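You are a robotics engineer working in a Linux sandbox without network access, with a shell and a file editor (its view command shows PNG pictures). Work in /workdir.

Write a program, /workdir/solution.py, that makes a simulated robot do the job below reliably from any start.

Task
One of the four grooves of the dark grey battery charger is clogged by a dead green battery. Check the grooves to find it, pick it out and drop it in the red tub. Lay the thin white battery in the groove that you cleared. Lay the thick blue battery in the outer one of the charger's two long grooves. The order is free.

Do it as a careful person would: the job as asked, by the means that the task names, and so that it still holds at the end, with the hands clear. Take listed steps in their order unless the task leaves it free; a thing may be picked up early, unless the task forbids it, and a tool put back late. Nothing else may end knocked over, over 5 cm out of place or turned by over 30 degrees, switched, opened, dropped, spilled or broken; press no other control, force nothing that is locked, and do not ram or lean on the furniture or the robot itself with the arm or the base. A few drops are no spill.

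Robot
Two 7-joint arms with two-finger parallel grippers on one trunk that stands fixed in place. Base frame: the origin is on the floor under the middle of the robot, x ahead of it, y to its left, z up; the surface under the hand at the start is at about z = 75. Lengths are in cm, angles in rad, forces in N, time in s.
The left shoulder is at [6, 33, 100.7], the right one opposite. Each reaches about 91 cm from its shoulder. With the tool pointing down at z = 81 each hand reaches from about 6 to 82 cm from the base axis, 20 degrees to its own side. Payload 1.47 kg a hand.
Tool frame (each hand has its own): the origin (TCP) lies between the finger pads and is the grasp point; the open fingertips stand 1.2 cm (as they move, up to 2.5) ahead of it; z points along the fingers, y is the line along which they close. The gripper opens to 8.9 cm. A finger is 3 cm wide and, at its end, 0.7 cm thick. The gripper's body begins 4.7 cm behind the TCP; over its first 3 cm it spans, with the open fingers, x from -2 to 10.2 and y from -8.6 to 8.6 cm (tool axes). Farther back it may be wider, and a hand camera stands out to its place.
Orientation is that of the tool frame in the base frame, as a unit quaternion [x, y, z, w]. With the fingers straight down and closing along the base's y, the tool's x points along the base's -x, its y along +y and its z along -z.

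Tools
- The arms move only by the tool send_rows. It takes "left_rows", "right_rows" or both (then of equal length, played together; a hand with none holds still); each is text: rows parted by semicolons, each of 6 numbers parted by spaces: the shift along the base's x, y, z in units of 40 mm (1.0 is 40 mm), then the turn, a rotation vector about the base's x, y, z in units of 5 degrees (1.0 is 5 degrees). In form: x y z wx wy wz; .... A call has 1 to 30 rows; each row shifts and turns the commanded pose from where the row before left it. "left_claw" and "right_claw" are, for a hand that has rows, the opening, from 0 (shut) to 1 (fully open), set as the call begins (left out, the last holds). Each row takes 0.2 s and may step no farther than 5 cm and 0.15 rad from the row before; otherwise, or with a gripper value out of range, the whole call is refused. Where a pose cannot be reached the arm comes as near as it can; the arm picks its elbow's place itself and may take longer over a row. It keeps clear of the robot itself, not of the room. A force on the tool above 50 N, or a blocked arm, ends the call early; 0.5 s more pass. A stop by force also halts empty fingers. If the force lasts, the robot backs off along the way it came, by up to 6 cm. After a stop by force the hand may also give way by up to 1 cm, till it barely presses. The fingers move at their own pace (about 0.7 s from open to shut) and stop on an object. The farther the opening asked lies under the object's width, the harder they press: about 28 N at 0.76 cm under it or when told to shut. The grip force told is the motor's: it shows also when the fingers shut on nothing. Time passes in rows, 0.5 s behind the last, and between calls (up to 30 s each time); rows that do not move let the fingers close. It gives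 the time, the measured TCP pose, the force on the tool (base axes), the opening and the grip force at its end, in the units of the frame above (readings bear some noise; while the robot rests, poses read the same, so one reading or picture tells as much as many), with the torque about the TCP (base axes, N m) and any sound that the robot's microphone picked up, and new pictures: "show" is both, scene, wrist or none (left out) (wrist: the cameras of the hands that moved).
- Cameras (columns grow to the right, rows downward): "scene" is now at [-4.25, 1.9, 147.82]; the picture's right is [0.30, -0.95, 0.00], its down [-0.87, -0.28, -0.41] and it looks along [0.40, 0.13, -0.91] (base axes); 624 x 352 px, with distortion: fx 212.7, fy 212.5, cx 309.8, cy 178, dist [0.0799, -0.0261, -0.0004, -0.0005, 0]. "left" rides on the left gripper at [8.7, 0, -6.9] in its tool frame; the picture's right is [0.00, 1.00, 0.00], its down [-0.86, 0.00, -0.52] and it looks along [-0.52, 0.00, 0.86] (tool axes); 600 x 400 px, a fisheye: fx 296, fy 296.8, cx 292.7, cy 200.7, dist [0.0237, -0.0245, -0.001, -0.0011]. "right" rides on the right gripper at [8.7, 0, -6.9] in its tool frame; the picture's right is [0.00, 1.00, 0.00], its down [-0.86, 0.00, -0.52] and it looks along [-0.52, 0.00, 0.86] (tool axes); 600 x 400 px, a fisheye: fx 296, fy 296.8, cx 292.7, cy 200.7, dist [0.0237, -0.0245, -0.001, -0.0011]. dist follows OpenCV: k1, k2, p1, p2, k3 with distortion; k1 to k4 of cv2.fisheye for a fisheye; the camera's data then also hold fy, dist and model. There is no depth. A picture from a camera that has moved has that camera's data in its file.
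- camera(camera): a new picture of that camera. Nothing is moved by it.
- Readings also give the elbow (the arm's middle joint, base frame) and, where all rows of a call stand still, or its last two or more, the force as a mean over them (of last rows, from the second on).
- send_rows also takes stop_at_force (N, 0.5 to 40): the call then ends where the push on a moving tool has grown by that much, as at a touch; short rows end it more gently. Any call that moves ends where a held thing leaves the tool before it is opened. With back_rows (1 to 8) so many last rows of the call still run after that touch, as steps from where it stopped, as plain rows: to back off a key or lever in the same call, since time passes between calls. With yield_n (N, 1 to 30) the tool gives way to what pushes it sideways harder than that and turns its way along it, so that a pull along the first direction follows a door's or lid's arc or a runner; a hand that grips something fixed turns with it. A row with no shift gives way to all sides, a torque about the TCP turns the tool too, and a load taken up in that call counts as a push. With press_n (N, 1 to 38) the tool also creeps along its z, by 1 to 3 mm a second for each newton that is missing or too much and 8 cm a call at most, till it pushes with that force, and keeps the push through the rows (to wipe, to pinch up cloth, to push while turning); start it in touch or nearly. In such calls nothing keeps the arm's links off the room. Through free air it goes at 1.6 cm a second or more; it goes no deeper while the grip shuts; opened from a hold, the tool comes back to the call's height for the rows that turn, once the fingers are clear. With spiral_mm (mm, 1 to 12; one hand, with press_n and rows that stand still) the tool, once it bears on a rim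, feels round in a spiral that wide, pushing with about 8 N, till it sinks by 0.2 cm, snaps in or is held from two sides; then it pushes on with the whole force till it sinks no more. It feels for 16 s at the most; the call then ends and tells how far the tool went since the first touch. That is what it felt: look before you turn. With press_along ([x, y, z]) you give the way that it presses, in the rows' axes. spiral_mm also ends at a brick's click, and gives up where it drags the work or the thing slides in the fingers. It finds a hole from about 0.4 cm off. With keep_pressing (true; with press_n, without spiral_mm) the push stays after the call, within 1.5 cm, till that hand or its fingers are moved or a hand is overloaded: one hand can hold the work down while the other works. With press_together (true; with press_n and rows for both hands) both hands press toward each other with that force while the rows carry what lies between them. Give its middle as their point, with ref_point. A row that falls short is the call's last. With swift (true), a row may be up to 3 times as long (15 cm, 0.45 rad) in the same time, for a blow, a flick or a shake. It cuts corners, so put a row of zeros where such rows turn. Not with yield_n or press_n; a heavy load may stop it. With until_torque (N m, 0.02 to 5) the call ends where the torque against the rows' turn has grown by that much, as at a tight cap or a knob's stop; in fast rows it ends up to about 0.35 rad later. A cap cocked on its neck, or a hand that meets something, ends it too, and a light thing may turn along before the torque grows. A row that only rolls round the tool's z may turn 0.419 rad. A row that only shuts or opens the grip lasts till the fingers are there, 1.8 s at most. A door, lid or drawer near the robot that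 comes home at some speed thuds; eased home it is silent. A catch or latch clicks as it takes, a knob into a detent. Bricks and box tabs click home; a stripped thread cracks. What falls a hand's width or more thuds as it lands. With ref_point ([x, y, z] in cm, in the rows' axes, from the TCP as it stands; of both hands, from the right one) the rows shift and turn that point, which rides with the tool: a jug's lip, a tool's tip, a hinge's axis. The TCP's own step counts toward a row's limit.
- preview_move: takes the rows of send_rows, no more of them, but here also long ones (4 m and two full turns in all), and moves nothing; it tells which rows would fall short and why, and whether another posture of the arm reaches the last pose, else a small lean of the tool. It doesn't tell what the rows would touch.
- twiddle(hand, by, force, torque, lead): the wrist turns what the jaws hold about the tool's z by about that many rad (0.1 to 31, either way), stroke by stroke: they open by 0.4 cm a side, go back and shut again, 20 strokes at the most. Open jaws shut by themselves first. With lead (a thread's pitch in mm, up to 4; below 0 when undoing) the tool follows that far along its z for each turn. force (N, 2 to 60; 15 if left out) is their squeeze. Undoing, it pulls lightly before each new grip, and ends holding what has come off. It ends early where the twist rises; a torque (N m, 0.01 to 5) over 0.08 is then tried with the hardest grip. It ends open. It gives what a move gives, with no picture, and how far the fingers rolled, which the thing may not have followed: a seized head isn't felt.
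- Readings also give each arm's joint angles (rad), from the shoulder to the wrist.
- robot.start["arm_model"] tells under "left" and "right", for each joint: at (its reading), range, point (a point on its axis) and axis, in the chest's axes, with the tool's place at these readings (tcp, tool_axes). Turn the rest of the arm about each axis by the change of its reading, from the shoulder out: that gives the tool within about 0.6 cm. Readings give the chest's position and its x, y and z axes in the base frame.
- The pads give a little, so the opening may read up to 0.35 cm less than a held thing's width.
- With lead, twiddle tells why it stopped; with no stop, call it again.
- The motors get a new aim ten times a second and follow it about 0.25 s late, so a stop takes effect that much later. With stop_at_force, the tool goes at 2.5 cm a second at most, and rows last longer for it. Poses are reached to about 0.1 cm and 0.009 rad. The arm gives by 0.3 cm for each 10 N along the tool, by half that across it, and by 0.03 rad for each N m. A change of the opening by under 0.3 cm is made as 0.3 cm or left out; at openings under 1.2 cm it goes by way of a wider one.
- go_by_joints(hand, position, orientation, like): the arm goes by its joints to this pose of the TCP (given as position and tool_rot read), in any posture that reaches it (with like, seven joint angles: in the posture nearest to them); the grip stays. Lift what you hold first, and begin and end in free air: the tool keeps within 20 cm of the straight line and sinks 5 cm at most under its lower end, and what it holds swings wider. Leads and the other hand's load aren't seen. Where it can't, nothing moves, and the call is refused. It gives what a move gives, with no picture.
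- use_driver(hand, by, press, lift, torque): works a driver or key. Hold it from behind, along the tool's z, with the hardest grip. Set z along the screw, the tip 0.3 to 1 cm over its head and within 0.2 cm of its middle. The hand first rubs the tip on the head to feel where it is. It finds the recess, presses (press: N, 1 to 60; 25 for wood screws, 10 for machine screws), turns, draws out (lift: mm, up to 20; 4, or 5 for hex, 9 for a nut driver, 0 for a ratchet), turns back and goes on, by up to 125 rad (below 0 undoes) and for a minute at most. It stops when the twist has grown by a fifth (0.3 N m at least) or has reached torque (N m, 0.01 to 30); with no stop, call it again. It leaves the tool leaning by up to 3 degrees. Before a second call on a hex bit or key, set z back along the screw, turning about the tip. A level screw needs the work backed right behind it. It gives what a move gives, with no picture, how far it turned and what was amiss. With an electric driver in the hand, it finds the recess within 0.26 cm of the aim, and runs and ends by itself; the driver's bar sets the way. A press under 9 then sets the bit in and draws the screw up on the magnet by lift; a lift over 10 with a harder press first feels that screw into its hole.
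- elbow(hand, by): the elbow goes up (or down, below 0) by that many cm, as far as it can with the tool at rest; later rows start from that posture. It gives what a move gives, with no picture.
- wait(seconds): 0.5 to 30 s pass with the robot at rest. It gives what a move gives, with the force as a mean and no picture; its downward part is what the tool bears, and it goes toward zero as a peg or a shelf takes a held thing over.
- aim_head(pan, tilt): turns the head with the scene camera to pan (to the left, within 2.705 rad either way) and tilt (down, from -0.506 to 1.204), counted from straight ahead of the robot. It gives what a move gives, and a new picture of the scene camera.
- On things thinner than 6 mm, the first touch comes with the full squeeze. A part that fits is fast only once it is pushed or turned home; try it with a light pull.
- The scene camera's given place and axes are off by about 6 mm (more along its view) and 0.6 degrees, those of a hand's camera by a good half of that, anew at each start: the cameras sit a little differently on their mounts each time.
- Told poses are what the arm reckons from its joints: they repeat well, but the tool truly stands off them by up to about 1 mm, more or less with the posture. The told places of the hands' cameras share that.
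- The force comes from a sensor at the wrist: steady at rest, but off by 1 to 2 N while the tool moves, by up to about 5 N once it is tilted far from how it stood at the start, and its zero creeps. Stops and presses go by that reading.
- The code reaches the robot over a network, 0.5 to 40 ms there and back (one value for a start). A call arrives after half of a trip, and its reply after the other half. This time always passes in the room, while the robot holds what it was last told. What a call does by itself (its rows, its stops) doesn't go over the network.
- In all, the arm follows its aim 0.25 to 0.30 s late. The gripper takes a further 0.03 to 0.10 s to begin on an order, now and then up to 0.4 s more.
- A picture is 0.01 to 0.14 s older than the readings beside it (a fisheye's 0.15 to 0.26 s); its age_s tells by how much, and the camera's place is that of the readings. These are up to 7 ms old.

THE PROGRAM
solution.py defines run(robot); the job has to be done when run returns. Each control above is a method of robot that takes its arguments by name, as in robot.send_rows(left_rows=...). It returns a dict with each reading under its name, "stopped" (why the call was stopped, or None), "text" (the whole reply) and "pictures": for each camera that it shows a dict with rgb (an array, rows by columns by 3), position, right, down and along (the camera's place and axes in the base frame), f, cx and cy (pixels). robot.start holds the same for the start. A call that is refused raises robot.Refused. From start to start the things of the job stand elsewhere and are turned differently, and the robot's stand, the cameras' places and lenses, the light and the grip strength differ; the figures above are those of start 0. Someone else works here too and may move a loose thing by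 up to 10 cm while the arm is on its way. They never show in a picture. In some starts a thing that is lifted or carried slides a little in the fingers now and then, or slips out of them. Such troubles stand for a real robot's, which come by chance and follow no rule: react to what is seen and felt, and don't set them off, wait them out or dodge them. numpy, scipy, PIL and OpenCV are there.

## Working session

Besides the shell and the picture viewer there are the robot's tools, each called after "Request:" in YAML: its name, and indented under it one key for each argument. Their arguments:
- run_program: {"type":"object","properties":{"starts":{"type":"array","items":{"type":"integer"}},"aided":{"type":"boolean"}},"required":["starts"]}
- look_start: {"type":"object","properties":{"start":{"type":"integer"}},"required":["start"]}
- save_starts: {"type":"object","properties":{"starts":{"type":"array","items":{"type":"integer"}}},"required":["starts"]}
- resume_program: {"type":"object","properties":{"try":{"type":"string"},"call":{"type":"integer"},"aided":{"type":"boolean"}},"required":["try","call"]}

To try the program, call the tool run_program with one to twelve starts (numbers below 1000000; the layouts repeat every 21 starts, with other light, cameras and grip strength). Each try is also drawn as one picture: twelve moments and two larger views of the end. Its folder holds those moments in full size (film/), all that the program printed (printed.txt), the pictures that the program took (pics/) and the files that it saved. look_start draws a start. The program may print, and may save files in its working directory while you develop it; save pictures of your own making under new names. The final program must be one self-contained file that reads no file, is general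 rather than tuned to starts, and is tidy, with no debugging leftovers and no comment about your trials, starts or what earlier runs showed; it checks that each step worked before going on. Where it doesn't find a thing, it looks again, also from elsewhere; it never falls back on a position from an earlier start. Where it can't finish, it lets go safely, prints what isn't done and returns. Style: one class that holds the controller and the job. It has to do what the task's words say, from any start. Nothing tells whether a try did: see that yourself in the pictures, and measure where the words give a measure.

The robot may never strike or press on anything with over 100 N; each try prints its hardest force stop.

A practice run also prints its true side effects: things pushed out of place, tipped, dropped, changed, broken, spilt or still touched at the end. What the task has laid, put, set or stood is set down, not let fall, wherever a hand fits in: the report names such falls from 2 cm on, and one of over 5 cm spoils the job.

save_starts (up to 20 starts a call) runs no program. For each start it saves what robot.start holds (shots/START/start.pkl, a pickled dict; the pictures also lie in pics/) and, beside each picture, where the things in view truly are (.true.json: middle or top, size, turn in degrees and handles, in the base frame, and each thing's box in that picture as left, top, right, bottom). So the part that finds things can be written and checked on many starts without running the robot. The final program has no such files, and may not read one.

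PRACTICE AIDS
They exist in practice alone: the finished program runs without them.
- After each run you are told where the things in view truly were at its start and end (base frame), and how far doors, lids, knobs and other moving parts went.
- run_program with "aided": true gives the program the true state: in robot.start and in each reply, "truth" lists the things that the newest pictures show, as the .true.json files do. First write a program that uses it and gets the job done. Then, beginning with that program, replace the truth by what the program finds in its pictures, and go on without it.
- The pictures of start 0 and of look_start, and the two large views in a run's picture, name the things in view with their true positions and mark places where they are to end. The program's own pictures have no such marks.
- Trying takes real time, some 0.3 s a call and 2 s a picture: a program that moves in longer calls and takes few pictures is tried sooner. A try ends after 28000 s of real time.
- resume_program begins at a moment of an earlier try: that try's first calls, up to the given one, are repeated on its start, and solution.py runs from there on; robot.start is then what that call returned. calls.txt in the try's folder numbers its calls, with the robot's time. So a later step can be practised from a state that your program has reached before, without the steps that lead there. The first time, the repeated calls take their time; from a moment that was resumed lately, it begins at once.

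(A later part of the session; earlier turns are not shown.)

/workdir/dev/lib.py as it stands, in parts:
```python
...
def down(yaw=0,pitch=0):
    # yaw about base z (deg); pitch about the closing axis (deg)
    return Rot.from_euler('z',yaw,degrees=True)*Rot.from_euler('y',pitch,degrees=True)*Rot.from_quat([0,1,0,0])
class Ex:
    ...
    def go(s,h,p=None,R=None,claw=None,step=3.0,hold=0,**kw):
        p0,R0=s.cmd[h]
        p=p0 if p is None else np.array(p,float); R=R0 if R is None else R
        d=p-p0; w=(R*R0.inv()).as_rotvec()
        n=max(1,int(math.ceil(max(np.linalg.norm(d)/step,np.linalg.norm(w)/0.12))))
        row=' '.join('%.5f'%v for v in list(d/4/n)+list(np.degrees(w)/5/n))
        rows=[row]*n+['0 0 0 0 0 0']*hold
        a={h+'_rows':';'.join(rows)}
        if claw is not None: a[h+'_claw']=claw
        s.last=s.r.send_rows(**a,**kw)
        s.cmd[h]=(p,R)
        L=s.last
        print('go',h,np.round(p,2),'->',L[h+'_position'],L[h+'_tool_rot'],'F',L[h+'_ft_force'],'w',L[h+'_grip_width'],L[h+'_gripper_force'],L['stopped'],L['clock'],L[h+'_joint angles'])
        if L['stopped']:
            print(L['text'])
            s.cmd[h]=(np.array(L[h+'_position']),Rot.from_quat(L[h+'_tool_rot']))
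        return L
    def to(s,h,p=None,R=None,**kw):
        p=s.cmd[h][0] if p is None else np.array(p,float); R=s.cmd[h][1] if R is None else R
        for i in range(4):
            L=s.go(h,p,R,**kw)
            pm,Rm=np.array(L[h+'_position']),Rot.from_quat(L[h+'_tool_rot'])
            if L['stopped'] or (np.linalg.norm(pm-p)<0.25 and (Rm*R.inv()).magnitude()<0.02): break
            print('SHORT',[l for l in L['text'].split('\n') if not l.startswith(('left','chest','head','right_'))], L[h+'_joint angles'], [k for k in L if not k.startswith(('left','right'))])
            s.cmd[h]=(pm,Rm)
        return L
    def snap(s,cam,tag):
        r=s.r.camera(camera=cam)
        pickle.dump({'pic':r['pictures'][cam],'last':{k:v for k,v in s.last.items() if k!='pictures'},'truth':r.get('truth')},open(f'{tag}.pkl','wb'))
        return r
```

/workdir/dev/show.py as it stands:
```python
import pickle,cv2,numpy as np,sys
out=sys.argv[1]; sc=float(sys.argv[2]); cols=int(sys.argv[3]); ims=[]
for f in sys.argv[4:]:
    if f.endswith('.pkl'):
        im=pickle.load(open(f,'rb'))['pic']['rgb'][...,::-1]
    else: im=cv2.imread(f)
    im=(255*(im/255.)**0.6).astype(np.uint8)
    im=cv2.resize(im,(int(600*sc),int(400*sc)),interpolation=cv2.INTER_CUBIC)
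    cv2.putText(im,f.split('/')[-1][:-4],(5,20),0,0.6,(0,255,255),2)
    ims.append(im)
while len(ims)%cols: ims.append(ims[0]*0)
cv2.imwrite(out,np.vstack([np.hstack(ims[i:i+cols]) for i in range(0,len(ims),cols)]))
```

```bash
cd /workdir; python3 - <<'E'
import re
for l in open('runs/004_start0/printed.txt'):
    if l.startswith('SHORT'): print('   ',re.findall(r"(right hand[^']*)",l), re.findall(r"allow.*?\]",l))
    else:
        m=re.match(r"go \w+ (\[.*?\]) -> (\[.*?\]) (\[.*?\]).*None ([\d.]+) (\[.*\])",l)
        if m:
            import numpy as np
            from scipy.spatial.transform import Rotation as Rot
            R=Rot.from_quat(eval(m[3]))*Rot.from_quat([0,1,0,0]).inv()
            print(m[2],np.round(R.as_euler('ZYX',degrees=True)[:2]),m[5])
E
```

```text
[34.93, 35.1, 107.99] [-0. -0.] [0.682, -0.764, -0.489, 2.265, -0.33, 1.578, -2.831]
[60.06, -5.98, 92.0] [-3. -0.] [1.117, 0.679, -0.902, 1.487, 0.543, 1.241, -2.946]
[62.06, -5.92, 86.03] [-3. -0.] [1.045, 0.801, -0.841, 1.461, 0.62, 1.159, -2.988]
[62.66, -6.04, 85.95] [-3. 22.] [0.497, 1.239, -0.583, 0.431, 0.674, 1.902, -2.808]
    ['right hand out of reach, approached as far as the arm can: row 5 (row 5: the arm is stretched; short by 0.3 cm and 0.105 rad)'] ["allow a turn about the tool's z of: [5.934, -0.175]"]
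[62.66, -6.01, 85.98] [-3. 22.] [0.487, 1.253, -0.579, 0.4, 0.675, 1.913, -2.8]
    ['right hand out of reach, approached as far as the arm can: row 1 (row 1: the arm is stretched; short by 0.2 cm and 0.07 rad)'] ["allow a turn about the tool's z of: [5.934, -0.175]"]
[62.67, -6.01, 86.0] [-3. 22.] [0.487, 1.253, -0.579, 0.4, 0.675, 1.913, -2.8]
    ['right hand out of reach, approached as far as the arm can: row 1 (row 1: the arm is stretched; short by 0.2 cm and 0.07 rad)'] ["allow a turn about the tool's z of: [5.934, -0.175]"]
[62.66, -6.01, 85.99] [-3. 22.] [0.487, 1.253, -0.579, 0.4, 0.675, 1.913, -2.8]
    ['right hand out of reach, approached as far as the arm can: row 1 (row 1: the arm is stretched; short by 0.2 cm and 0.07 rad)'] ["allow a turn about the tool's z of: [5.934, -0.175]"]
[62.6, -6.2, 85.69] [-3. 23.] [0.483, 1.258, -0.576, 0.396, 0.674, 1.916, -2.801]
    ['right hand out of reach, approached as far as the arm can: row 1 (row 1: the arm is stretched; short by 1.6 cm and 0.035 rad)'] ["allow a turn about the tool's z of: [5.76, -0.349]"]
[62.67, -6.4, 85.54] [-3. 23.] [0.475, 1.271, -0.576, 0.377, 0.675, 1.925, -2.8]
    ['right hand out of reach, approached as far as the arm can: row 1 (row 1: the arm is stretched; short by 2.6 cm and 0.07 rad)'] ["allow a turn about the tool's z of: [5.934, -0.349]"]
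[62.65, -6.59, 85.39] [-3. 23.] [0.468, 1.271, -0.567, 0.38, 0.674, 1.925, -2.805]
    ['right hand out of reach, approached as far as the arm can: row 1 (row 1: the arm is stretched; short by 2.5 cm and 0.052 rad)'] ["allow a turn about the tool's z of: [5.934, -0.349]"]
[62.65, -6.72, 85.16] [-3. 23.] [0.466, 1.272, -0.56, 0.384, 0.668, 1.922, -2.806]
    ['right hand out of reach, approached as far as the arm can: row 1 (row 1: the arm is stretched; short by 2.4 cm and 0.052 rad)'] ["allow a turn about the tool's z of: [5.934, -0.349]"]
[62.59, -6.64, 85.11] [-3. 23.] [0.473, 1.244, -0.513, 0.436, 0.618, 1.897, -2.808]
    ['right hand out of reach, approached as far as the arm can: row 1 (row 1: the arm is stretched; short by 1.9 cm and 0.035 rad)'] ["allow a turn about the tool's z of: [5.76, -0.349]"]
[62.57, -6.59, 84.96] [-3. 23.] [0.485, 1.236, -0.52, 0.463, 0.621, 1.885, -2.813]
    ['right hand out of reach, approached as far as the arm can: row 1 (row 1: the arm is stretched; short by 1.9 cm and 0.035 rad)'] ["allow a turn about the tool's z of: [5.76, -0.349]"]
[62.47, -6.48, 84.93] [-3. 24.] [0.457, 1.257, -0.456, 0.407, 0.574, 1.902, -2.787]
    ['right hand out of reach, approached as far as the arm can: row 1 (row 1: the arm is stretched; short by 2.9 cm and 0.052 rad)'] ["allow a turn about the tool's z of: [5.934, -0.349]"]
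[62.48, -6.47, 84.88] [-3. 24.] [0.457, 1.244, -0.426, 0.431, 0.546, 1.888, -2.787]
    ['right hand out of reach, approached as far as the arm can: row 1 (row 1: the arm is stretched; short by 2.8 cm and 0.052 rad)'] ["allow a turn about the tool's z of: [5.76, -0.349]"]
[57.97, -9.75, 81.44] [-3.  0.] [0.934, 0.604, -0.597, 1.784, 0.424, 0.892, -2.948]
[56.98, -1.92, 81.46] [-3.  0.] [0.983, 0.672, -0.534, 1.648, 0.407, 0.939, -2.796]
[55.91, -9.72, 82.0] [ -3. -20.] [1.215, 0.447, -0.733, 2.187, 0.284, 0.339, -2.773]
[54.96, -1.92, 81.99] [ -3. -20.] [1.323, 0.55, -0.733, 2.044, 0.291, 0.428, -2.63]
[58.97, -5.91, 85.99] [-3. -0.] [0.949, 0.604, -0.593, 1.632, 0.382, 1.023, -2.857]
[58.99, -5.91, 85.97] [45. -0.] [-0.243, 0.757, 0.946, 1.609, -0.668, 1.126, -3.058]
[58.94, -5.94, 85.57] [61. -0.] [-0.405, 1.583, 1.829, 1.55, -1.588, 1.826, -3.06]
    ['right hand out of reach, approached as far as the arm can: row 4 (row 4: joint 7 at its end (1 is at the shoulder); short by 0.1 cm and 0.105 rad)'] ["allow a turn about the tool's z of: [6.109, 0.0]"]
[58.94, -5.93, 85.56] [61.  0.] [-0.403, 1.581, 1.826, 1.55, -1.587, 1.826, -3.06]
    ['right hand out of reach, approached as far as the arm can: row 1 (row 1: joint 7 at its end (1 is at the shoulder); short by 0.1 cm and 0.122 rad)'] ["allow a turn about the tool's z of: [6.109, 0.0]"]
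[58.93, -5.92, 85.56] [61.  0.] [-0.403, 1.581, 1.826, 1.55, -1.587, 1.826, -3.06]
    ['right hand out of reach, approached as far as the arm can: row 1 (row 1: joint 7 at its end (1 is at the shoulder); short by 0.1 cm and 0.122 rad)'] ["allow a turn about the tool's z of: [6.109, 0.0]"]
[58.94, -5.92, 85.56] [61.  0.] [-0.403, 1.581, 1.826, 1.55, -1.587, 1.826, -3.06]
    ['right hand out of reach, approached as far as the arm can: row 1 (row 1: joint 7 at its end (1 is at the shoulder); short by 0.1 cm and 0.122 rad)'] ["allow a turn about the tool's z of: [6.109, 0.0]"]
[58.94, -5.92, 85.56] [61.  0.] [-0.403, 1.581, 1.826, 1.55, -1.587, 1.826, -3.06]
    ['right hand out of reach, approached as far as the arm can: row 1 (row 1: joint 7 at its end (1 is at the shoulder); short by 1.7 cm and 0.122 rad)'] ["allow a turn about the tool's z of: [6.109, 0.0]"]
[58.93, -5.92, 85.56] [61.  0.] [-0.403, 1.581, 1.826, 1.55, -1.587, 1.826, -3.06]
    ['right hand out of reach, approached as far as the arm can: row 1 (row 1: joint 7 at its end (1 is at the shoulder); short by 1.7 cm and 0.122 rad)'] ["allow a turn about the tool's z of: [6.109, 0.0]"]
[58.94, -5.92, 85.56] [61.  0.] [-0.403, 1.581, 1.826, 1.55, -1.587, 1.826, -3.06]
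    ['right hand out of reach, approached as far as the arm can: row 1 (row 1: joint 7 at its end (1 is at the shoulder); short by 1.7 cm and 0.122 rad)'] ["allow a turn about the tool's z of: [6.109, 0.0]"]
[58.94, -5.92, 85.56] [61.  0.] [-0.403, 1.581, 1.826, 1.55, -1.587, 1.826, -3.06]
    ['right hand out of reach, approached as far as the arm can: row 1 (row 1: joint 7 at its end (1 is at the shoulder); short by 1.7 cm and 0.122 rad)'] ["allow a turn about the tool's z of: [6.109, 0.0]"]
[58.93, -5.92, 85.56] [61.  0.] [-0.403, 1.581, 1.826, 1.55, -1.587, 1.826, -3.06]
    ['right hand out of reach, approached as far as the arm can: row 1 (row 1: joint 7 at its end (1 is at the shoulder); short by 1.1 cm and 0.122 rad)'] ["allow a turn about the tool's z of: [6.109, 0.0]"]
[58.94, -5.92, 85.56] [61.  0.] [-0.403, 1.581, 1.826, 1.55, -1.587, 1.826, -3.06]
    ['right hand out of reach, approached as far as the arm can: row 1 (row 1: joint 7 at its end (1 is at the shoulder); short by 1.1 cm and 0.122 rad)'] ["allow a turn about the tool's z of: [6.109, 0.0]"]
[58.94, -5.92, 85.56] [61.  0.] [-0.403, 1.581, 1.826, 1.55, -1.587, 1.826, -3.06]
    ['right hand out of reach, approached as far as the arm can: row 1 (row 1: joint 7 at its end (1 is at the shoulder); short by 1.1 cm and 0.122 rad)'] ["allow a turn about the tool's z of: [6.109, 0.0]"]
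[58.94, -5.92, 85.56] [61.  0.] [-0.403, 1.581, 1.826, 1.55, -1.587, 1.826, -3.06]
    ['right hand out of reach, approached as far as the arm can: row 1 (row 1: joint 7 at its end (1 is at the shoulder); short by 1.1 cm and 0.122 rad)'] ["allow a turn about the tool's z of: [6.109, 0.0]"]
[58.94, -5.92, 85.56] [61.  0.] [-0.403, 1.581, 1.826, 1.55, -1.587, 1.826, -3.06]
    ['right hand out of reach, approached as far as the arm can: row 1 (row 1: joint 7 at its end (1 is at the shoulder); short by 0.8 cm and 0.122 rad)'] ["allow a turn about the tool's z of: [6.109, 0.0]"]
[58.94, -5.92, 85.56] [61.  0.] [-0.403, 1.581, 1.826, 1.55, -1.587, 1.826, -3.06]
    ['right hand out of reach, approached as far as the arm can: row 1 (row 1: joint 7 at its end (1 is at the shoulder); short by 0.8 cm and 0.122 rad)'] ["allow a turn about the tool's z of: [6.109, 0.0]"]
[58.93, -5.92, 85.56] [61.  0.] [-0.403, 1.581, 1.826, 1.55, -1.587, 1.826, -3.06]
    ['right hand out of reach, approached as far as the arm can: row 1 (row 1: joint 7 at its end (1 is at the shoulder); short by 0.8 cm and 0.122 rad)'] ["allow a turn about the tool's z of: [6.109, 0.0]"]
[58.94, -5.92, 85.56] [61.  0.] [-0.403, 1.581, 1.826, 1.55, -1.587, 1.826, -3.06]
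    ['right hand out of reach, approached as far as the arm can: row 1 (row 1: joint 7 at its end (1 is at the shoulder); short by 0.8 cm and 0.122 rad)'] ["allow a turn about the tool's z of: [6.109, 0.0]"]
[58.94, -5.92, 85.56] [61.  0.] [-0.403, 1.581, 1.826, 1.55, -1.587, 1.826, -3.06]
    ['right hand out of reach, approached as far as the arm can: row 1 (row 1: joint 7 at its end (1 is at the shoulder); short by 1.4 cm and 0.122 rad)'] ["allow a turn about the tool's z of: [6.109, 0.0]"]
[58.93, -5.92, 85.56] [61.  0.] [-0.403, 1.581, 1.826, 1.55, -1.587, 1.826, -3.06]
    ['right hand out of reach, approached as far as the arm can: row 1 (row 1: joint 7 at its end (1 is at the shoulder); short by 1.4 cm and 0.122 rad)'] ["allow a turn about the tool's z of: [6.109, 0.0]"]
[58.94, -5.92, 85.56] [61.  0.] [-0.403, 1.581, 1.826, 1.55, -1.587, 1.826, -3.06]
    ['right hand out of reach, approached as far as the arm can: row 1 (row 1: joint 7 at its end (1 is at the shoulder); short by 1.4 cm and 0.122 rad)'] ["allow a turn about the tool's z of: [6.109, 0.0]"]
[58.93, -5.92, 85.56] [61.  0.] [-0.403, 1.581, 1.826, 1.55, -1.587, 1.826, -3.06]
    ['right hand out of reach, approached as far as the arm can: row 1 (row 1: joint 7 at its end (1 is at the shoulder); short by 1.4 cm and 0.122 rad)'] ["allow a turn about the tool's z of: [6.109, 0.0]"]
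[58.94, -5.92, 85.56] [61.  0.] [-0.403, 1.581, 1.826, 1.55, -1.587, 1.826, -3.06]
    ['right hand out of reach, approached as far as the arm can: row 1 (row 1: joint 7 at its end (1 is at the shoulder); short by 0.0 cm and 0.122 rad)'] ["allow a turn about the tool's z of: [6.109, 0.0]"]
[58.94, -5.92, 85.56] [61.  0.] [-0.403, 1.581, 1.826, 1.55, -1.587, 1.826, -3.06]
    ['right hand out of reach, approached as far as the arm can: row 1 (row 1: joint 7 at its end (1 is at the shoulder); short by 0.0 cm and 0.122 rad)'] ["allow a turn about the tool's z of: [6.109, 0.0]"]
[58.94, -5.92, 85.56] [61.  0.] [-0.403, 1.581, 1.826, 1.55, -1.587, 1.826, -3.06]
    ['right hand out of reach, approached as far as the arm can: row 1 (row 1: joint 7 at its end (1 is at the shoulder); short by 0.0 cm and 0.122 rad)'] ["allow a turn about the tool's z of: [6.109, 0.0]"]
[58.94, -5.92, 85.56] [61.  0.] [-0.403, 1.581, 1.826, 1.55, -1.587, 1.826, -3.06]
    ['right hand out of reach, approached as far as the arm can: row 1 (row 1: joint 7 at its end (1 is at the shoulder); short by 0.0 cm and 0.122 rad)'] ["allow a turn about the tool's z of: [6.109, 0.0]"]
[58.93, -5.92, 85.56] [61.  0.] [-0.403, 1.581, 1.826, 1.55, -1.587, 1.826, -3.06]
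    ['right hand out of reach, approached as far as the arm can: row 1 (row 1: joint 7 at its end (1 is at the shoulder); short by 0.1 cm and 0.122 rad)'] ["allow a turn about the tool's z of: [6.109, 0.0]"]
[58.93, -5.92, 85.56] [61.  0.] [-0.403, 1.581, 1.826, 1.55, -1.587, 1.826, -3.06]
    ['right hand out of reach, approached as far as the arm can: row 1 (row 1: joint 7 at its end (1 is at the shoulder); short by 0.1 cm and 0.122 rad)'] ["allow a turn about the tool's z of: [6.109, 0.0]"]
[58.93, -5.92, 85.56] [61.  0.] [-0.403, 1.581, 1.826, 1.55, -1.587, 1.826, -3.06]
    ['right hand out of reach, approached as far as the arm can: row 1 (row 1: joint 7 at its end (1 is at the shoulder); short by 0.1 cm and 0.122 rad)'] ["allow a turn about the tool's z of: [6.109, 0.0]"]
[58.93, -5.92, 85.56] [61.  0.] [-0.403, 1.581, 1.826, 1.55, -1.587, 1.826, -3.06]
    ['right hand out of reach, approached as far as the arm can: row 1 (row 1: joint 7 at its end (1 is at the shoulder); short by 0.1 cm and 0.122 rad)'] ["allow a turn about the tool's z of: [6.109, 0.0]"]
[58.93, -5.92, 85.56] [61.  0.] [-0.403, 1.581, 1.826, 1.55, -1.587, 1.826, -3.06]
    ['right hand out of reach, approached as far as the arm can: row 1 (row 1: joint 7 at its end (1 is at the shoulder); short by 0.3 cm and 0.122 rad)'] ["allow a turn about the tool's z of: [6.109, 0.0]"]
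[58.93, -5.92, 85.56] [61.  0.] [-0.403, 1.581, 1.826, 1.55, -1.587, 1.826, -3.06]
    ['right hand out of reach, approached as far as the arm can: row 1 (row 1: joint 7 at its end (1 is at the shoulder); short by 0.3 cm and 0.122 rad)'] ["allow a turn about the tool's z of: [6.109, 0.0]"]
[58.94, -5.92, 85.56] [61.  0.] [-0.403, 1.581, 1.826, 1.55, -1.587, 1.826, -3.06]
    ['right hand out of reach, approached as far as the arm can: row 1 (row 1: joint 7 at its end (1 is at the shoulder); short by 0.3 cm and 0.122 rad)'] ["allow a turn about the tool's z of: [6.109, 0.0]"]
[58.94, -5.92, 85.56] [61.  0.] [-0.403, 1.581, 1.826, 1.55, -1.587, 1.826, -3.06]
    ['right hand out of reach, approached as far as the arm can: row 1 (row 1: joint 7 at its end (1 is at the shoulder); short by 0.3 cm and 0.122 rad)'] ["allow a turn about the tool's z of: [6.109, 0.0]"]
[58.94, -5.92, 85.56] [61.  0.] [-0.403, 1.581, 1.826, 1.55, -1.587, 1.826, -3.06]
    ['right hand out of reach, approached as far as the arm can: row 1 (row 1: joint 7 at its end (1 is at the shoulder); short by 0.3 cm and 0.122 rad)'] ["allow a turn about the tool's z of: [6.109, 0.0]"]
[58.94, -5.92, 85.56] [61.  0.] [-0.403, 1.581, 1.826, 1.55, -1.587, 1.826, -3.06]
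    ['right hand out of reach, approached as far as the arm can: row 1 (row 1: joint 7 at its end (1 is at the shoulder); short by 0.3 cm and 0.122 rad)'] ["allow a turn about the tool's z of: [6.109, 0.0]"]
[58.93, -5.92, 85.56] [61.  0.] [-0.403, 1.581, 1.826, 1.55, -1.587, 1.826, -3.06]
    ['right hand out of reach, approached as far as the arm can: row 1 (row 1: joint 7 at its end (1 is at the shoulder); short by 0.3 cm and 0.122 rad)'] ["allow a turn about the tool's z of: [6.109, 0.0]"]
[58.94, -5.92, 85.56] [61.  0.] [-0.403, 1.581, 1.826, 1.55, -1.587, 1.826, -3.06]
    ['right hand out of reach, approached as far as the arm can: row 1 (row 1: joint 7 at its end (1 is at the shoulder); short by 0.3 cm and 0.122 rad)'] ["allow a turn about the tool's z of: [6.109, 0.0]"]
[58.93, -5.92, 85.56] [61.  0.] [-0.403, 1.581, 1.826, 1.55, -1.587, 1.826, -3.06]
    ['right hand out of reach, approached as far as the arm can: row 1 (row 1: joint 7 at its end (1 is at the shoulder); short by 0.6 cm and 0.122 rad)'] ["allow a turn about the tool's z of: [6.109, 0.0]"]
[58.94, -5.92, 85.56] [61.  0.] [-0.403, 1.581, 1.826, 1.55, -1.587, 1.826, -3.06]
    ['right hand out of reach, approached as far as the arm can: row 1 (row 1: joint 7 at its end (1 is at the shoulder); short by 0.6 cm and 0.122 rad)'] ["allow a turn about the tool's z of: [6.109, 0.0]"]
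[58.93, -5.92, 85.56] [61.  0.] [-0.403, 1.581, 1.826, 1.55, -1.587, 1.826, -3.06]
    ['right hand out of reach, approached as far as the arm can: row 1 (row 1: joint 7 at its end (1 is at the shoulder); short by 0.6 cm and 0.122 rad)'] ["allow a turn about the tool's z of: [6.109, 0.0]"]
[58.93, -5.92, 85.56] [61.  0.] [-0.403, 1.581, 1.826, 1.55, -1.587, 1.826, -3.06]
    ['right hand out of reach, approached as far as the arm can: row 1 (row 1: joint 7 at its end (1 is at the shoulder); short by 0.6 cm and 0.122 rad)'] ["allow a turn about the tool's z of: [6.109, 0.0]"]
[59.02, -6.08, 88.04] [ 0. -0.] [-0.391, 1.546, 1.857, 1.524, -1.562, 1.857, -2.005]
[59.01, -6.04, 86.01] [-45.  -0.] [-0.4, 1.574, 1.831, 1.539, -1.581, 1.834, -1.22]
[59.03, -6.07, 83.97] [-93.  -0.] [-0.41, 1.606, 1.81, 1.56, -1.611, 1.81, -0.38]
[58.07, -2.03, 81.98] [-93.   0.] [-0.319, 1.628, 1.782, 1.52, -1.641, 1.78, -0.335]
[59.02, -6.14, 90.0] [-0. -0.] [-0.38, 1.52, 1.885, 1.499, -1.543, 1.883, -2.009]
[39.44, -19.23, 89.96] [-0. -0.] [-1.014, 1.719, 2.04, 2.395, -1.321, 1.993, -1.74]
[39.51, -19.19, 80.97] [22. -0.] [-1.14, 1.71, 1.758, 2.496, -1.513, 1.798, -2.173]
[39.42, -19.32, 79.65] [72.  0.] [-1.15, 1.716, 1.717, 2.498, -1.536, 1.78, -3.06]
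    ['right hand out of reach, approached as far as the arm can: row 9 (row 9: joint 7 at its end (1 is at the shoulder); short by 0.1 cm and 0.122 rad)'] ["allow a turn about the tool's z of: [6.109, 0.0]"]
[39.33, -19.46, 79.53] [72.  0.] [-1.157, 1.717, 1.714, 2.501, -1.538, 1.778, -3.061]
    ['right hand out of reach, approached as far as the arm can: row 1 (row 1: joint 7 at its end (1 is at the shoulder); short by 0.1 cm and 0.122 rad)'] ["allow a turn about the tool's z of: [6.109, 0.0]"]
[39.23, -19.46, 79.44] [72.  1.] [-1.154, 1.716, 1.712, 2.498, -1.532, 1.782, -3.061]
    ['right hand out of reach, approached as far as the arm can: row 1 (row 1: joint 7 at its end (1 is at the shoulder); short by 0.2 cm and 0.122 rad)'] ["allow a turn about the tool's z of: [6.109, 0.0]"]
[39.3, -19.58, 79.33] [72.  1.] [-1.157, 1.716, 1.709, 2.498, -1.536, 1.78, -3.065]
    ['right hand out of reach, approached as far as the arm can: row 1 (row 1: joint 7 at its end (1 is at the shoulder); short by 0.2 cm and 0.122 rad)'] ["allow a turn about the tool's z of: [6.109, 0.0]"]
[39.39, -19.09, 88.02] [20.  0.] [-1.1, 1.597, 1.943, 2.426, -1.297, 1.826, -2.128]
[31.98, 2.09, 88.06] [-29.  -0.] [-0.442, 1.316, 1.794, 2.192, -1.237, 1.593, -0.845]
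[31.91, 2.1, 81.04] [-29.   0.] [-0.44, 1.386, 1.637, 2.244, -1.386, 1.503, -0.827]
[31.93, 2.1, 79.52] [61.  0.] [-0.431, 1.475, 1.63, 2.243, -1.454, 1.555, -2.391]
```

```bash
cd /workdir; cat > dev/cam.py <<'E'
import numpy as np, pickle, cv2
from scipy.spatial.transform import Rotation as Rot
class Cam:
    def __init__(s,pic,corr=None):
        s.pic=pic; s.rgb=pic['rgb']
        s.R=np.array([pic['right'],pic['down'],pic['along']],float).T
        u,_,vt=np.linalg.svd(s.R); s.R=u@vt
        s.p=np.array(pic['position'],float)
        if corr is not None:
            s.p=s.p+s.R@corr[:3]; s.R=s.R@Rot.from_rotvec(corr[3:6]).as_matrix()
        s.k=np.array(pic['dist']); s.f=np.array([pic['f'],pic['fy']]); s.c=np.array([pic['cx'],pic['cy']])
    def proj(s,P):
        q=(np.asarray(P,float)-s.p)@s.R
        r=np.hypot(q[...,0],q[...,1])+1e-12
        t=np.arctan2(r,q[...,2]); t2=t*t; k=s.k
        d=t*(1+t2*(k[0]+t2*(k[1]+t2*(k[2]+t2*k[3]))))
        return q[...,:2]*(d/r)[...,None]*s.f+s.c
    def ray(s,uv):
        m=(np.asarray(uv,float)-s.c)/s.f; d=np.hypot(m[...,0],m[...,1])+1e-12; t=d.copy(); k=s.k
        for _ in range(8):
            t2=t*t; t=d/(1+t2*(k[0]+t2*(k[1]+t2*(k[2]+t2*k[3]))))
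        q=np.concatenate([m*(np.sin(t)/d)[...,None],np.cos(t)[...,None]],-1)
        return q@s.R.T
    def hit(s,uv,z):
        r=s.ray(uv); return s.p+r*((z-s.p[2])/r[...,2])[...,None]
    def sample(s,P,interp=cv2.INTER_CUBIC):
        uv=s.proj(P).astype(np.float32)
        return cv2.remap(s.rgb,uv[...,0],uv[...,1],interp)
def load(f): return pickle.load(open(f,'rb'))
def gam(im,g=0.6): return (255*(np.clip(im,0,255)/255.)**g).astype(np.uint8)
def chg(u,v,z,c=(57,-5.8),yaw=-3):
    a=np.radians(yaw); u,v,z=np.broadcast_arrays(u,v,z)
    return np.stack([c[0]+u*np.cos(a)-v*np.sin(a),c[1]+u*np.sin(a)+v*np.cos(a),z],-1).astype(float)
E
cat > dev/ba.py <<'E'
import sys; sys.path.insert(0,'dev')
from cam import *
from scipy.optimize import least_squares
import glob,itertools
fs=sorted(glob.glob('runs/003_start0/a*.pkl'))+[f'runs/004_start0/b{i:02d}.pkl' for i in (0,1,2,3,4,5,6,7,8,9,10,19,20,21)]
pics=[load(f)['pic'] for f in fs]
# features in rectified views
U,V=np.meshgrid(np.arange(-8,8,0.04),np.arange(-9,9,0.04),indexing='ij')
P=chg(U,V,77.0); sift=cv2.SIFT_create(contrastThreshold=0.015)
F=[]
for p in pics:
    c=Cam(p); im=gam(cv2.cvtColor(c.sample(P),cv2.COLOR_RGB2GRAY))
    kp,de=sift.detectAndCompute(im,None)
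    xy=np.array([k.pt for k in kp]); W=chg(-8+xy[:,1]*.04,-9+xy[:,0]*.04,77.0); uv=c.proj(W)
    ok=(uv[:,0]>10)&(uv[:,0]<590)&(uv[:,1]>10)&(uv[:,1]<390)
    F.append((W[ok],uv[ok],de[ok]))
M=[]
for i,j in itertools.combinations(range(len(pics)),2):
    for m,n in cv2.BFMatcher().knnMatch(F[i][2],F[j][2],k=2):
        if m.distance<0.7*n.distance and np.linalg.norm(F[i][0][m.queryIdx]-F[j][0][m.trainIdx])<1.2:
            M.append((i,j,*F[i][1][m.queryIdx],*F[j][1][m.trainIdx]))
M=np.array(M); print(len(M)); I=M[:,0].astype(int); J=M[:,1].astype(int)
def res(x,ret=False):
    cs=[Cam(p,x) for p in pics]
    ra=np.zeros((len(M),3)); rb=ra.copy()
    for k,c in enumerate(cs):
        ra[I==k]=c.ray(M[I==k,2:4]); rb[J==k]=c.ray(M[J==k,4:6])
    pa=np.array([c.p for c in cs]); b=pa[J]-pa[I]
    n=np.cross(ra,rb); nn=np.linalg.norm(n,axis=1)
    return (b*n).sum(1)/np.maximum(nn,0.05)
r=least_squares(res,np.zeros(6),loss='cauchy',f_scale=0.03,x_scale=[1,1,1,.05,.05,.05])
print(r.x[:3],np.degrees(r.x[3:]),np.median(abs(res(np.zeros(6)))),np.median(abs(r.fun)))
np.save('dev/corr0.npy',r.x)
E
python3 dev/ba.py
cat > dev/ortho.py <<'E'
import sys; sys.path.insert(0,'dev')
from cam import *
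corr=np.load('dev/corr0.npy')
def ortho(f,z,u0,u1,v0,v1,res,corr=corr):
    c=Cam(load(f)['pic'],corr)
    U,V=np.meshgrid(np.arange(u1,u0,-res),np.arange(v1,v0,-res),indexing='ij')
    im=gam(c.sample(chg(U,V,z))[...,::-1]*1.3,0.55).copy()
    for u in range(int(np.ceil(u0)),int(u1)+1):
        y=int(round((u1-u)/res)); cv2.line(im,(0,y),(8,y),(0,255,255)); cv2.putText(im,str(u),(10,y+4),0,.4,(0,255,255))
        for v in range(int(np.ceil(v0)),int(v1)+1): cv2.circle(im,(int(round((v1-v)/res)),y),1,(0,0,255),-1)
    for v in range(int(np.ceil(v0)),int(v1)+1):
        x=int(round((v1-v)/res)); cv2.line(im,(x,0),(x,8),(0,255,255)); cv2.putText(im,str(v),(x-5,20),0,.4,(0,255,255))
    cv2.putText(im,f[-7:-4]+' z=%.2f'%z,(30,40),0,.6,(255,255,0))
    return im
if __name__=='__main__':
    a=ortho('runs/004_start0/b00.pkl',77.6,-8,7.5,-9,9,0.02); b=ortho('runs/004_start0/b20.pkl',77.6,-8,7.5,-9,9,0.02)
    cv2.imwrite('dev/v1.png',np.hstack([a,b]))
E
python3 dev/ortho.py
```

```text
13795
[0.29958695 0.38729914 0.21375259] [-0.00653284 -0.34728956 -0.07000361] 0.06819619062317474 0.03142216788055946
```

View /workdir/dev/v1.png

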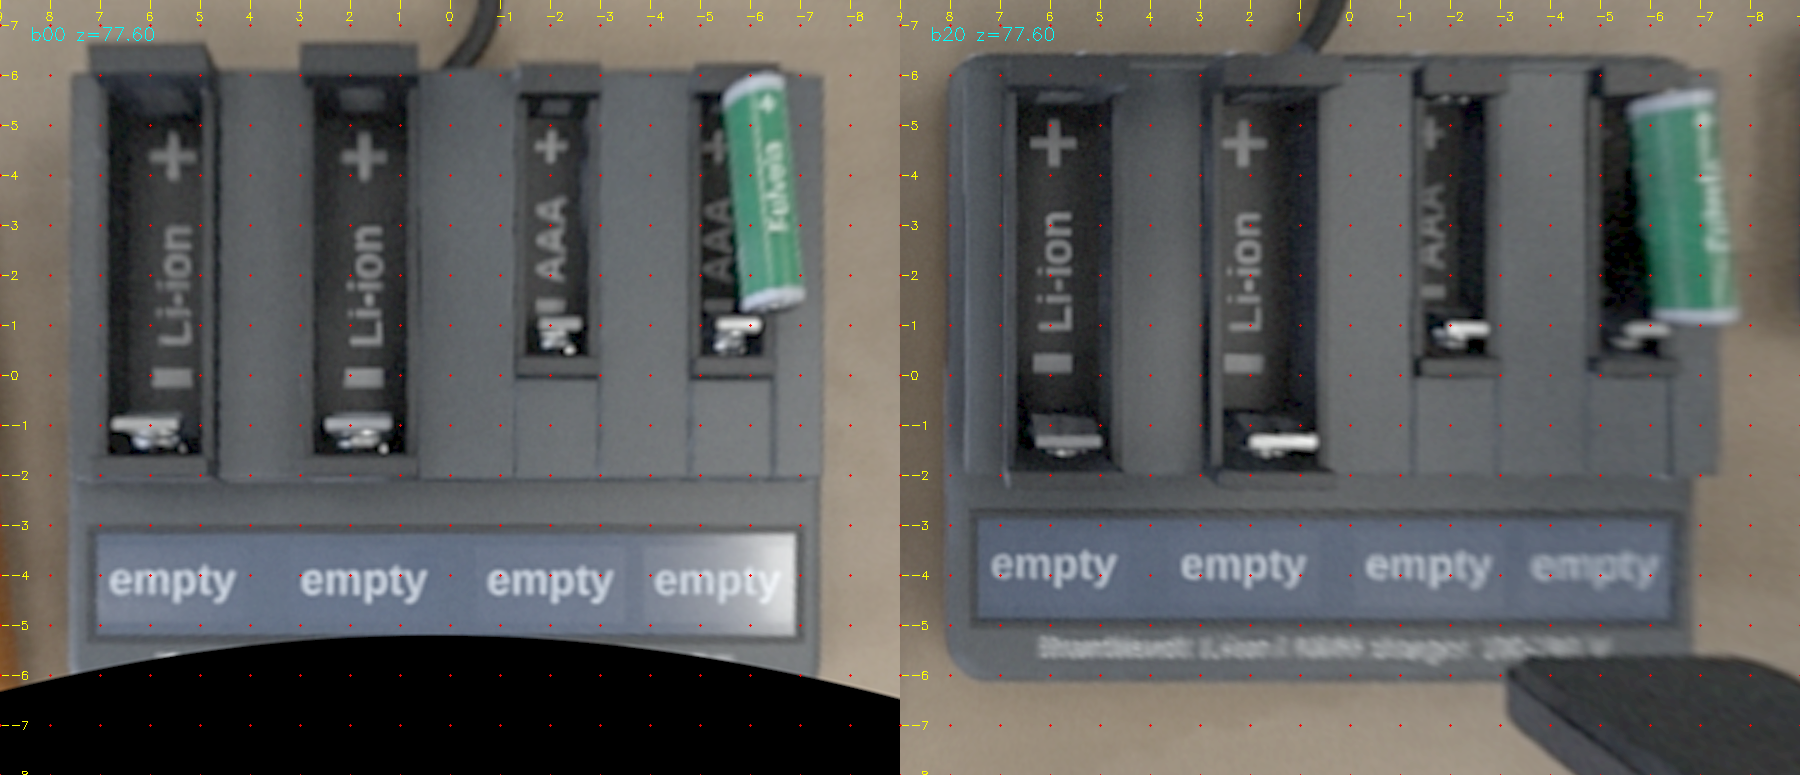

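```bash
cd /workdir; cat > dev/crop.py <<'E'
import sys; sys.path.insert(0,'dev')
from cam import *
corr=np.load('dev/corr0.npy')
def look(f,P,half=2.0,n=400,corr=corr,gain=1.3):
    c=Cam(load(f)['pic'],corr); d=np.array(P)-c.p; d/=np.linalg.norm(d)
    up=np.array([0,0,1.]) if abs(d[2])<0.97 else np.array([1.,0,0])
    r=np.cross(d,up); r/=np.linalg.norm(r); dn=np.cross(d,r)
    a=np.linspace(-half,half,n); A,B=np.meshgrid(a,a)
    im=gam(c.sample(np.array(P)+A[...,None]*r+B[...,None]*dn,cv2.INTER_LANCZOS4)[...,::-1]*gain,0.55).copy()
    cv2.putText(im,f[-7:-4]+' el%.0f'%np.degrees(np.arcsin(-d[2])),(5,15),0,.5,(255,255,0))
    return im
if __name__=='__main__':
    R3='runs/003_start0/'; R4='runs/004_start0/'
    rows=[[look(R4+'b21.pkl',chg(-1,1.7,77.7),1.6),look(R4+'b20.pkl',chg(-1,1.7,77.7),1.6),look(R3+'a8.pkl',chg(-1,1.7,77.7),1.6),look(R4+'b07.pkl',chg(-1,1.7,77.7),1.6)],
    [look(R4+'b21.pkl',chg(1,-2.2,77.4),1.3),look(R3+'a7.pkl',chg(1,-2.2,77.4),1.3),look(R3+'a8.pkl',chg(1,-2.2,77.4),1.3),look(R4+'b06.pkl',chg(1,-2.2,77.4),1.3)],
    [look(R4+'b06.pkl',chg(5.5,-2.2,77.4),1.6),look(R4+'b07.pkl',chg(5.5,1.7,77.7),2),look(R4+'b21.pkl',chg(5.5,1.7,77.7),2),look(R3+'a8.pkl',chg(5.5,1.7,77.7),2)],
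    [look(R4+'b22.pkl',[39.5,-19.1,75.5],3,gain=1),look(R4+'b23.pkl',[39.5,-19.1,75.5],3,gain=1),look(R4+'b24.pkl',[32,2.1,75.8],4,gain=1),look(R4+'b25.pkl',[32,2.1,75.8],4,gain=1)]]
    cv2.imwrite('dev/v1.png',np.vstack([np.hstack(r) for r in rows]))
E
python3 dev/crop.py; R=runs/003_start0; python3 dev/show.py dev/v2.png 1 3 $R/c05.pkl $R/c02.pkl $R/c00.pkl
```

```text
(no output)
```

View /workdir/dev/v1.png

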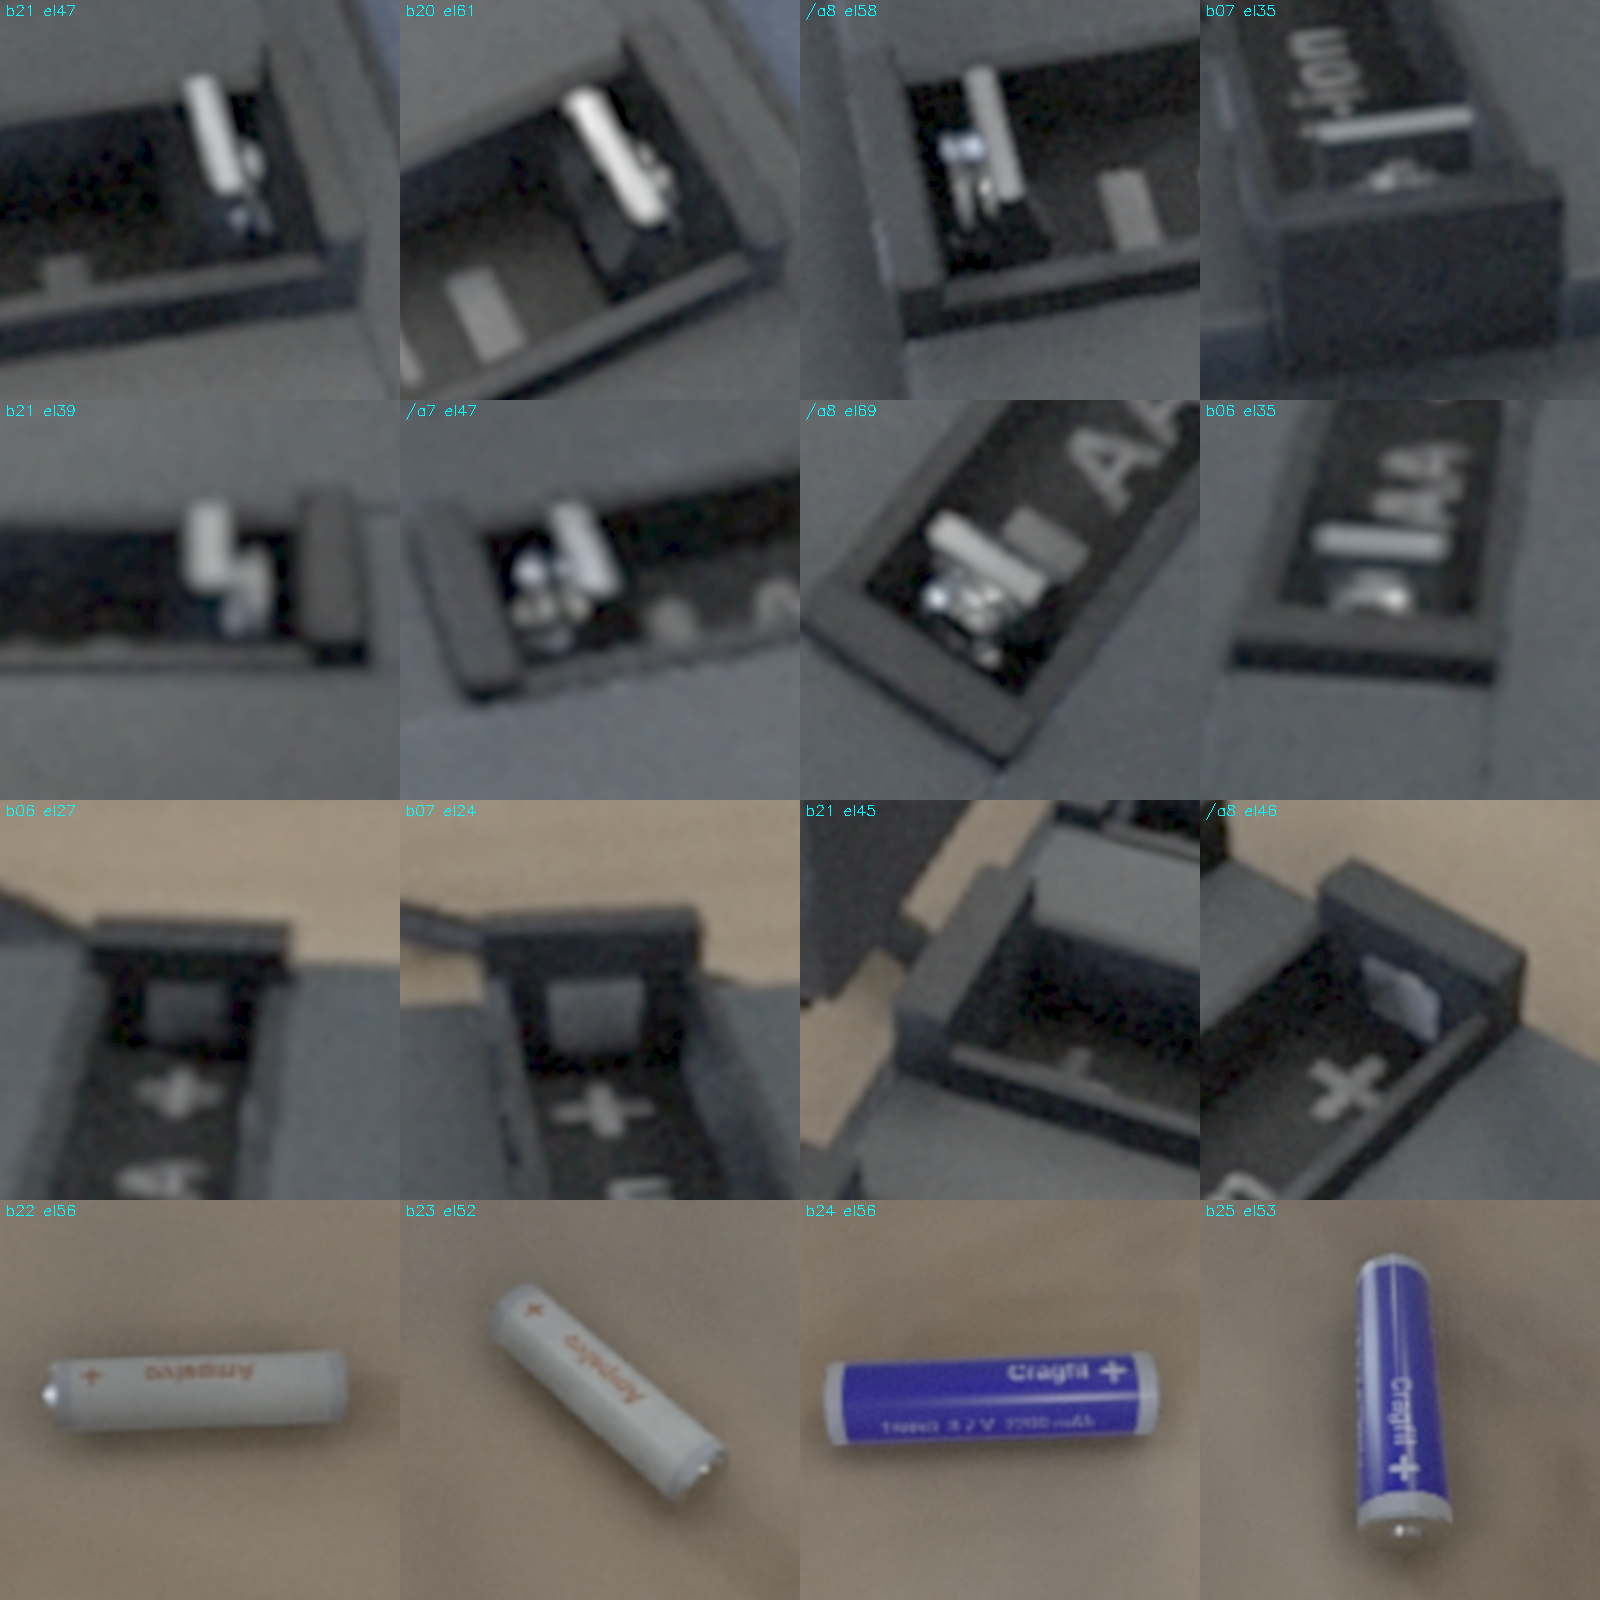

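View /workdir/dev/v2.png

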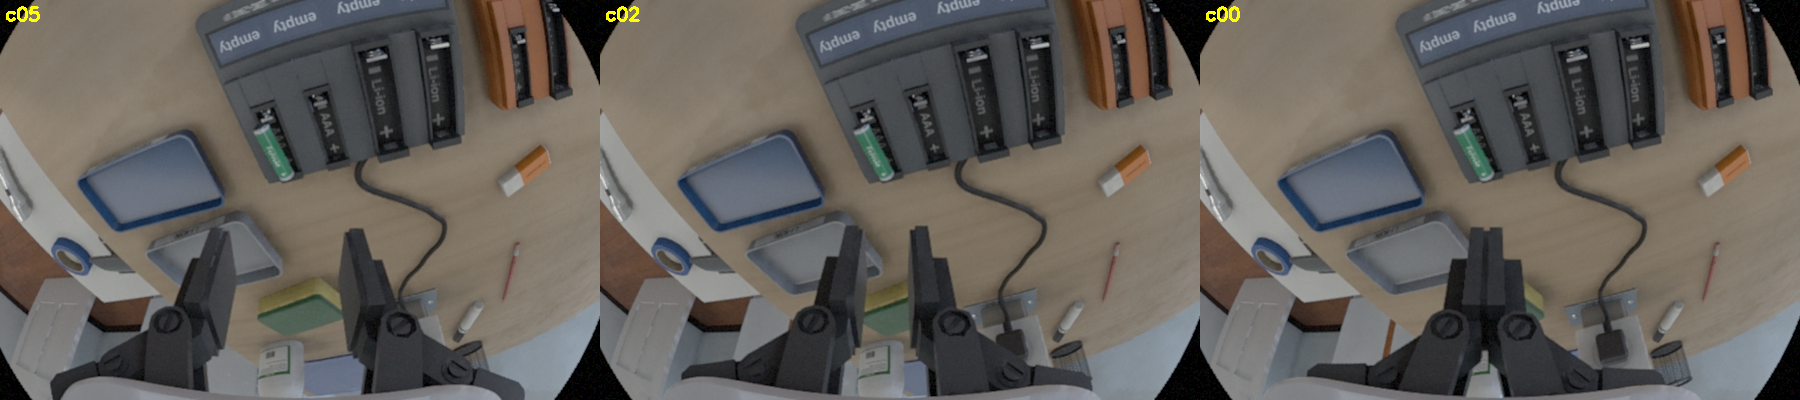

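```bash
cd /workdir; python3 - <<'E'
s=open('dev/lib.py').read()
s=s.replace("        print('go',h","        if s.verbose: print('go',h").replace("s.n=0","s.n=0; s.verbose=False")
s=s.replace("            print(L['text'])\n","")
s=s.replace("""print('SHORT',[l for l in L['text'].split('\\n') if not l.startswith(('left','chest','head','right_'))], L[h+'_joint angles'], [k for k in L if not k.startswith(('left','right'))])""","if i==3: print('SHORT',p,pm)")
s+='''
    def say(s,tag,names=()):
        L=s.last; h='right'
        ex=[l for l in L['text'].split('\\n') if not l.startswith(('left','chest','head','right_','clock','right joints'))]
        p=L[h+'_position']
        print(tag,'uvz',np.round(tochg(p),2).tolist(),'F',L[h+'_ft_force'],'T',L[h+'_torque'],'w',L[h+'_grip_width'],L[h+'_gripper_force'],'t',L['clock'],ex if ex else '')
    def truth(s,tag,*names):
        r=s.snap('right',tag)
        for t in r['truth']:
            if 'centre' in t and any(n in t['name'] for n in names):
                if 'now' in t:
                    if abs(t['now'])>0.001: print('    spring',np.round(tochg(t['centre']),2).tolist(),t['now'])
                else: print('   ',tag,t['name'],np.round(tochg(t['centre']),2).tolist(),'yaw',t['yaw'],'tilt',t['tilt'],t['foot_top_z'])
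def chg(u,v,z,c=(57,-5.8),yaw=-3):
    a=np.radians(yaw)
    return np.array([c[0]+u*np.cos(a)-v*np.sin(a),c[1]+u*np.sin(a)+v*np.cos(a),z])
def tochg(p,c=(57,-5.8),yaw=-3):
    a=np.radians(yaw); x,y=p[0]-c[0],p[1]-c[1]
    return np.array([x*np.cos(a)+y*np.sin(a),-x*np.sin(a)+y*np.cos(a),p[2]])
'''
open('dev/lib.py','w').write(s)
E
cat dev/lib.py > solution.py; cat >> solution.py <<'E'
def run(robot):
    e=Ex(robot); H='right'
    e.to('left',[35,35,108])
    def touch(tag,p,zlo,R):
        e.to(H,[p[0],p[1],83],R)
        e.to(H,p,R,hold=1)
        e.go(H,[p[0],p[1],zlo],step=0.06,stop_at_force=3); e.say(tag)
        e.last=robot.wait(seconds=0.5); e.say('     rest')
        e.to(H,[p[0],p[1],83],R)
    e.to(H,[45,-10,85],down(-3))
    for w,z in ((0,78.2),(1.05,78.2),(1.65,78.2),(2.6,78.2),(3.6,78.1),(5,78),(8.9,77)):
        e.go(H,claw=min(1,w/8.9),hold=4)
        touch('table %.2f'%w,[45,-10,z],z-1.6,down(-3))
    e.go(H,claw=0,hold=4)
    touch('display',chg(-4.2,-2,80.6),79,down(-3))
    touch('deck',chg(2.5,-0.3,80.8),79.2,down(-3))
    touch('small rim',chg(3.3,-2.9,80.8),79.2,down(-3))
    touch('small + wall',chg(6.5,-2.2,81.2),79.6,down(-3))
    touch('small - wall',chg(-1.2,-2.2,81.2),79.6,down(-3))
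    touch('small plate',chg(0,-2.2,81.2),79.6,down(-3))
    touch('big rim',chg(2.5,2.7,81.4),79.8,down(-3))
    touch('big + wall',chg(6.5,1.7,81.6),80,down(-3))
    touch('big - wall',chg(-3.2,1.7,81.6),80,down(-3))
    touch('big plate',chg(-2.0,1.7,81.6),80,down(-3))
    e.truth('end','charger','alkaline')
E
```

```text
(no output)
```

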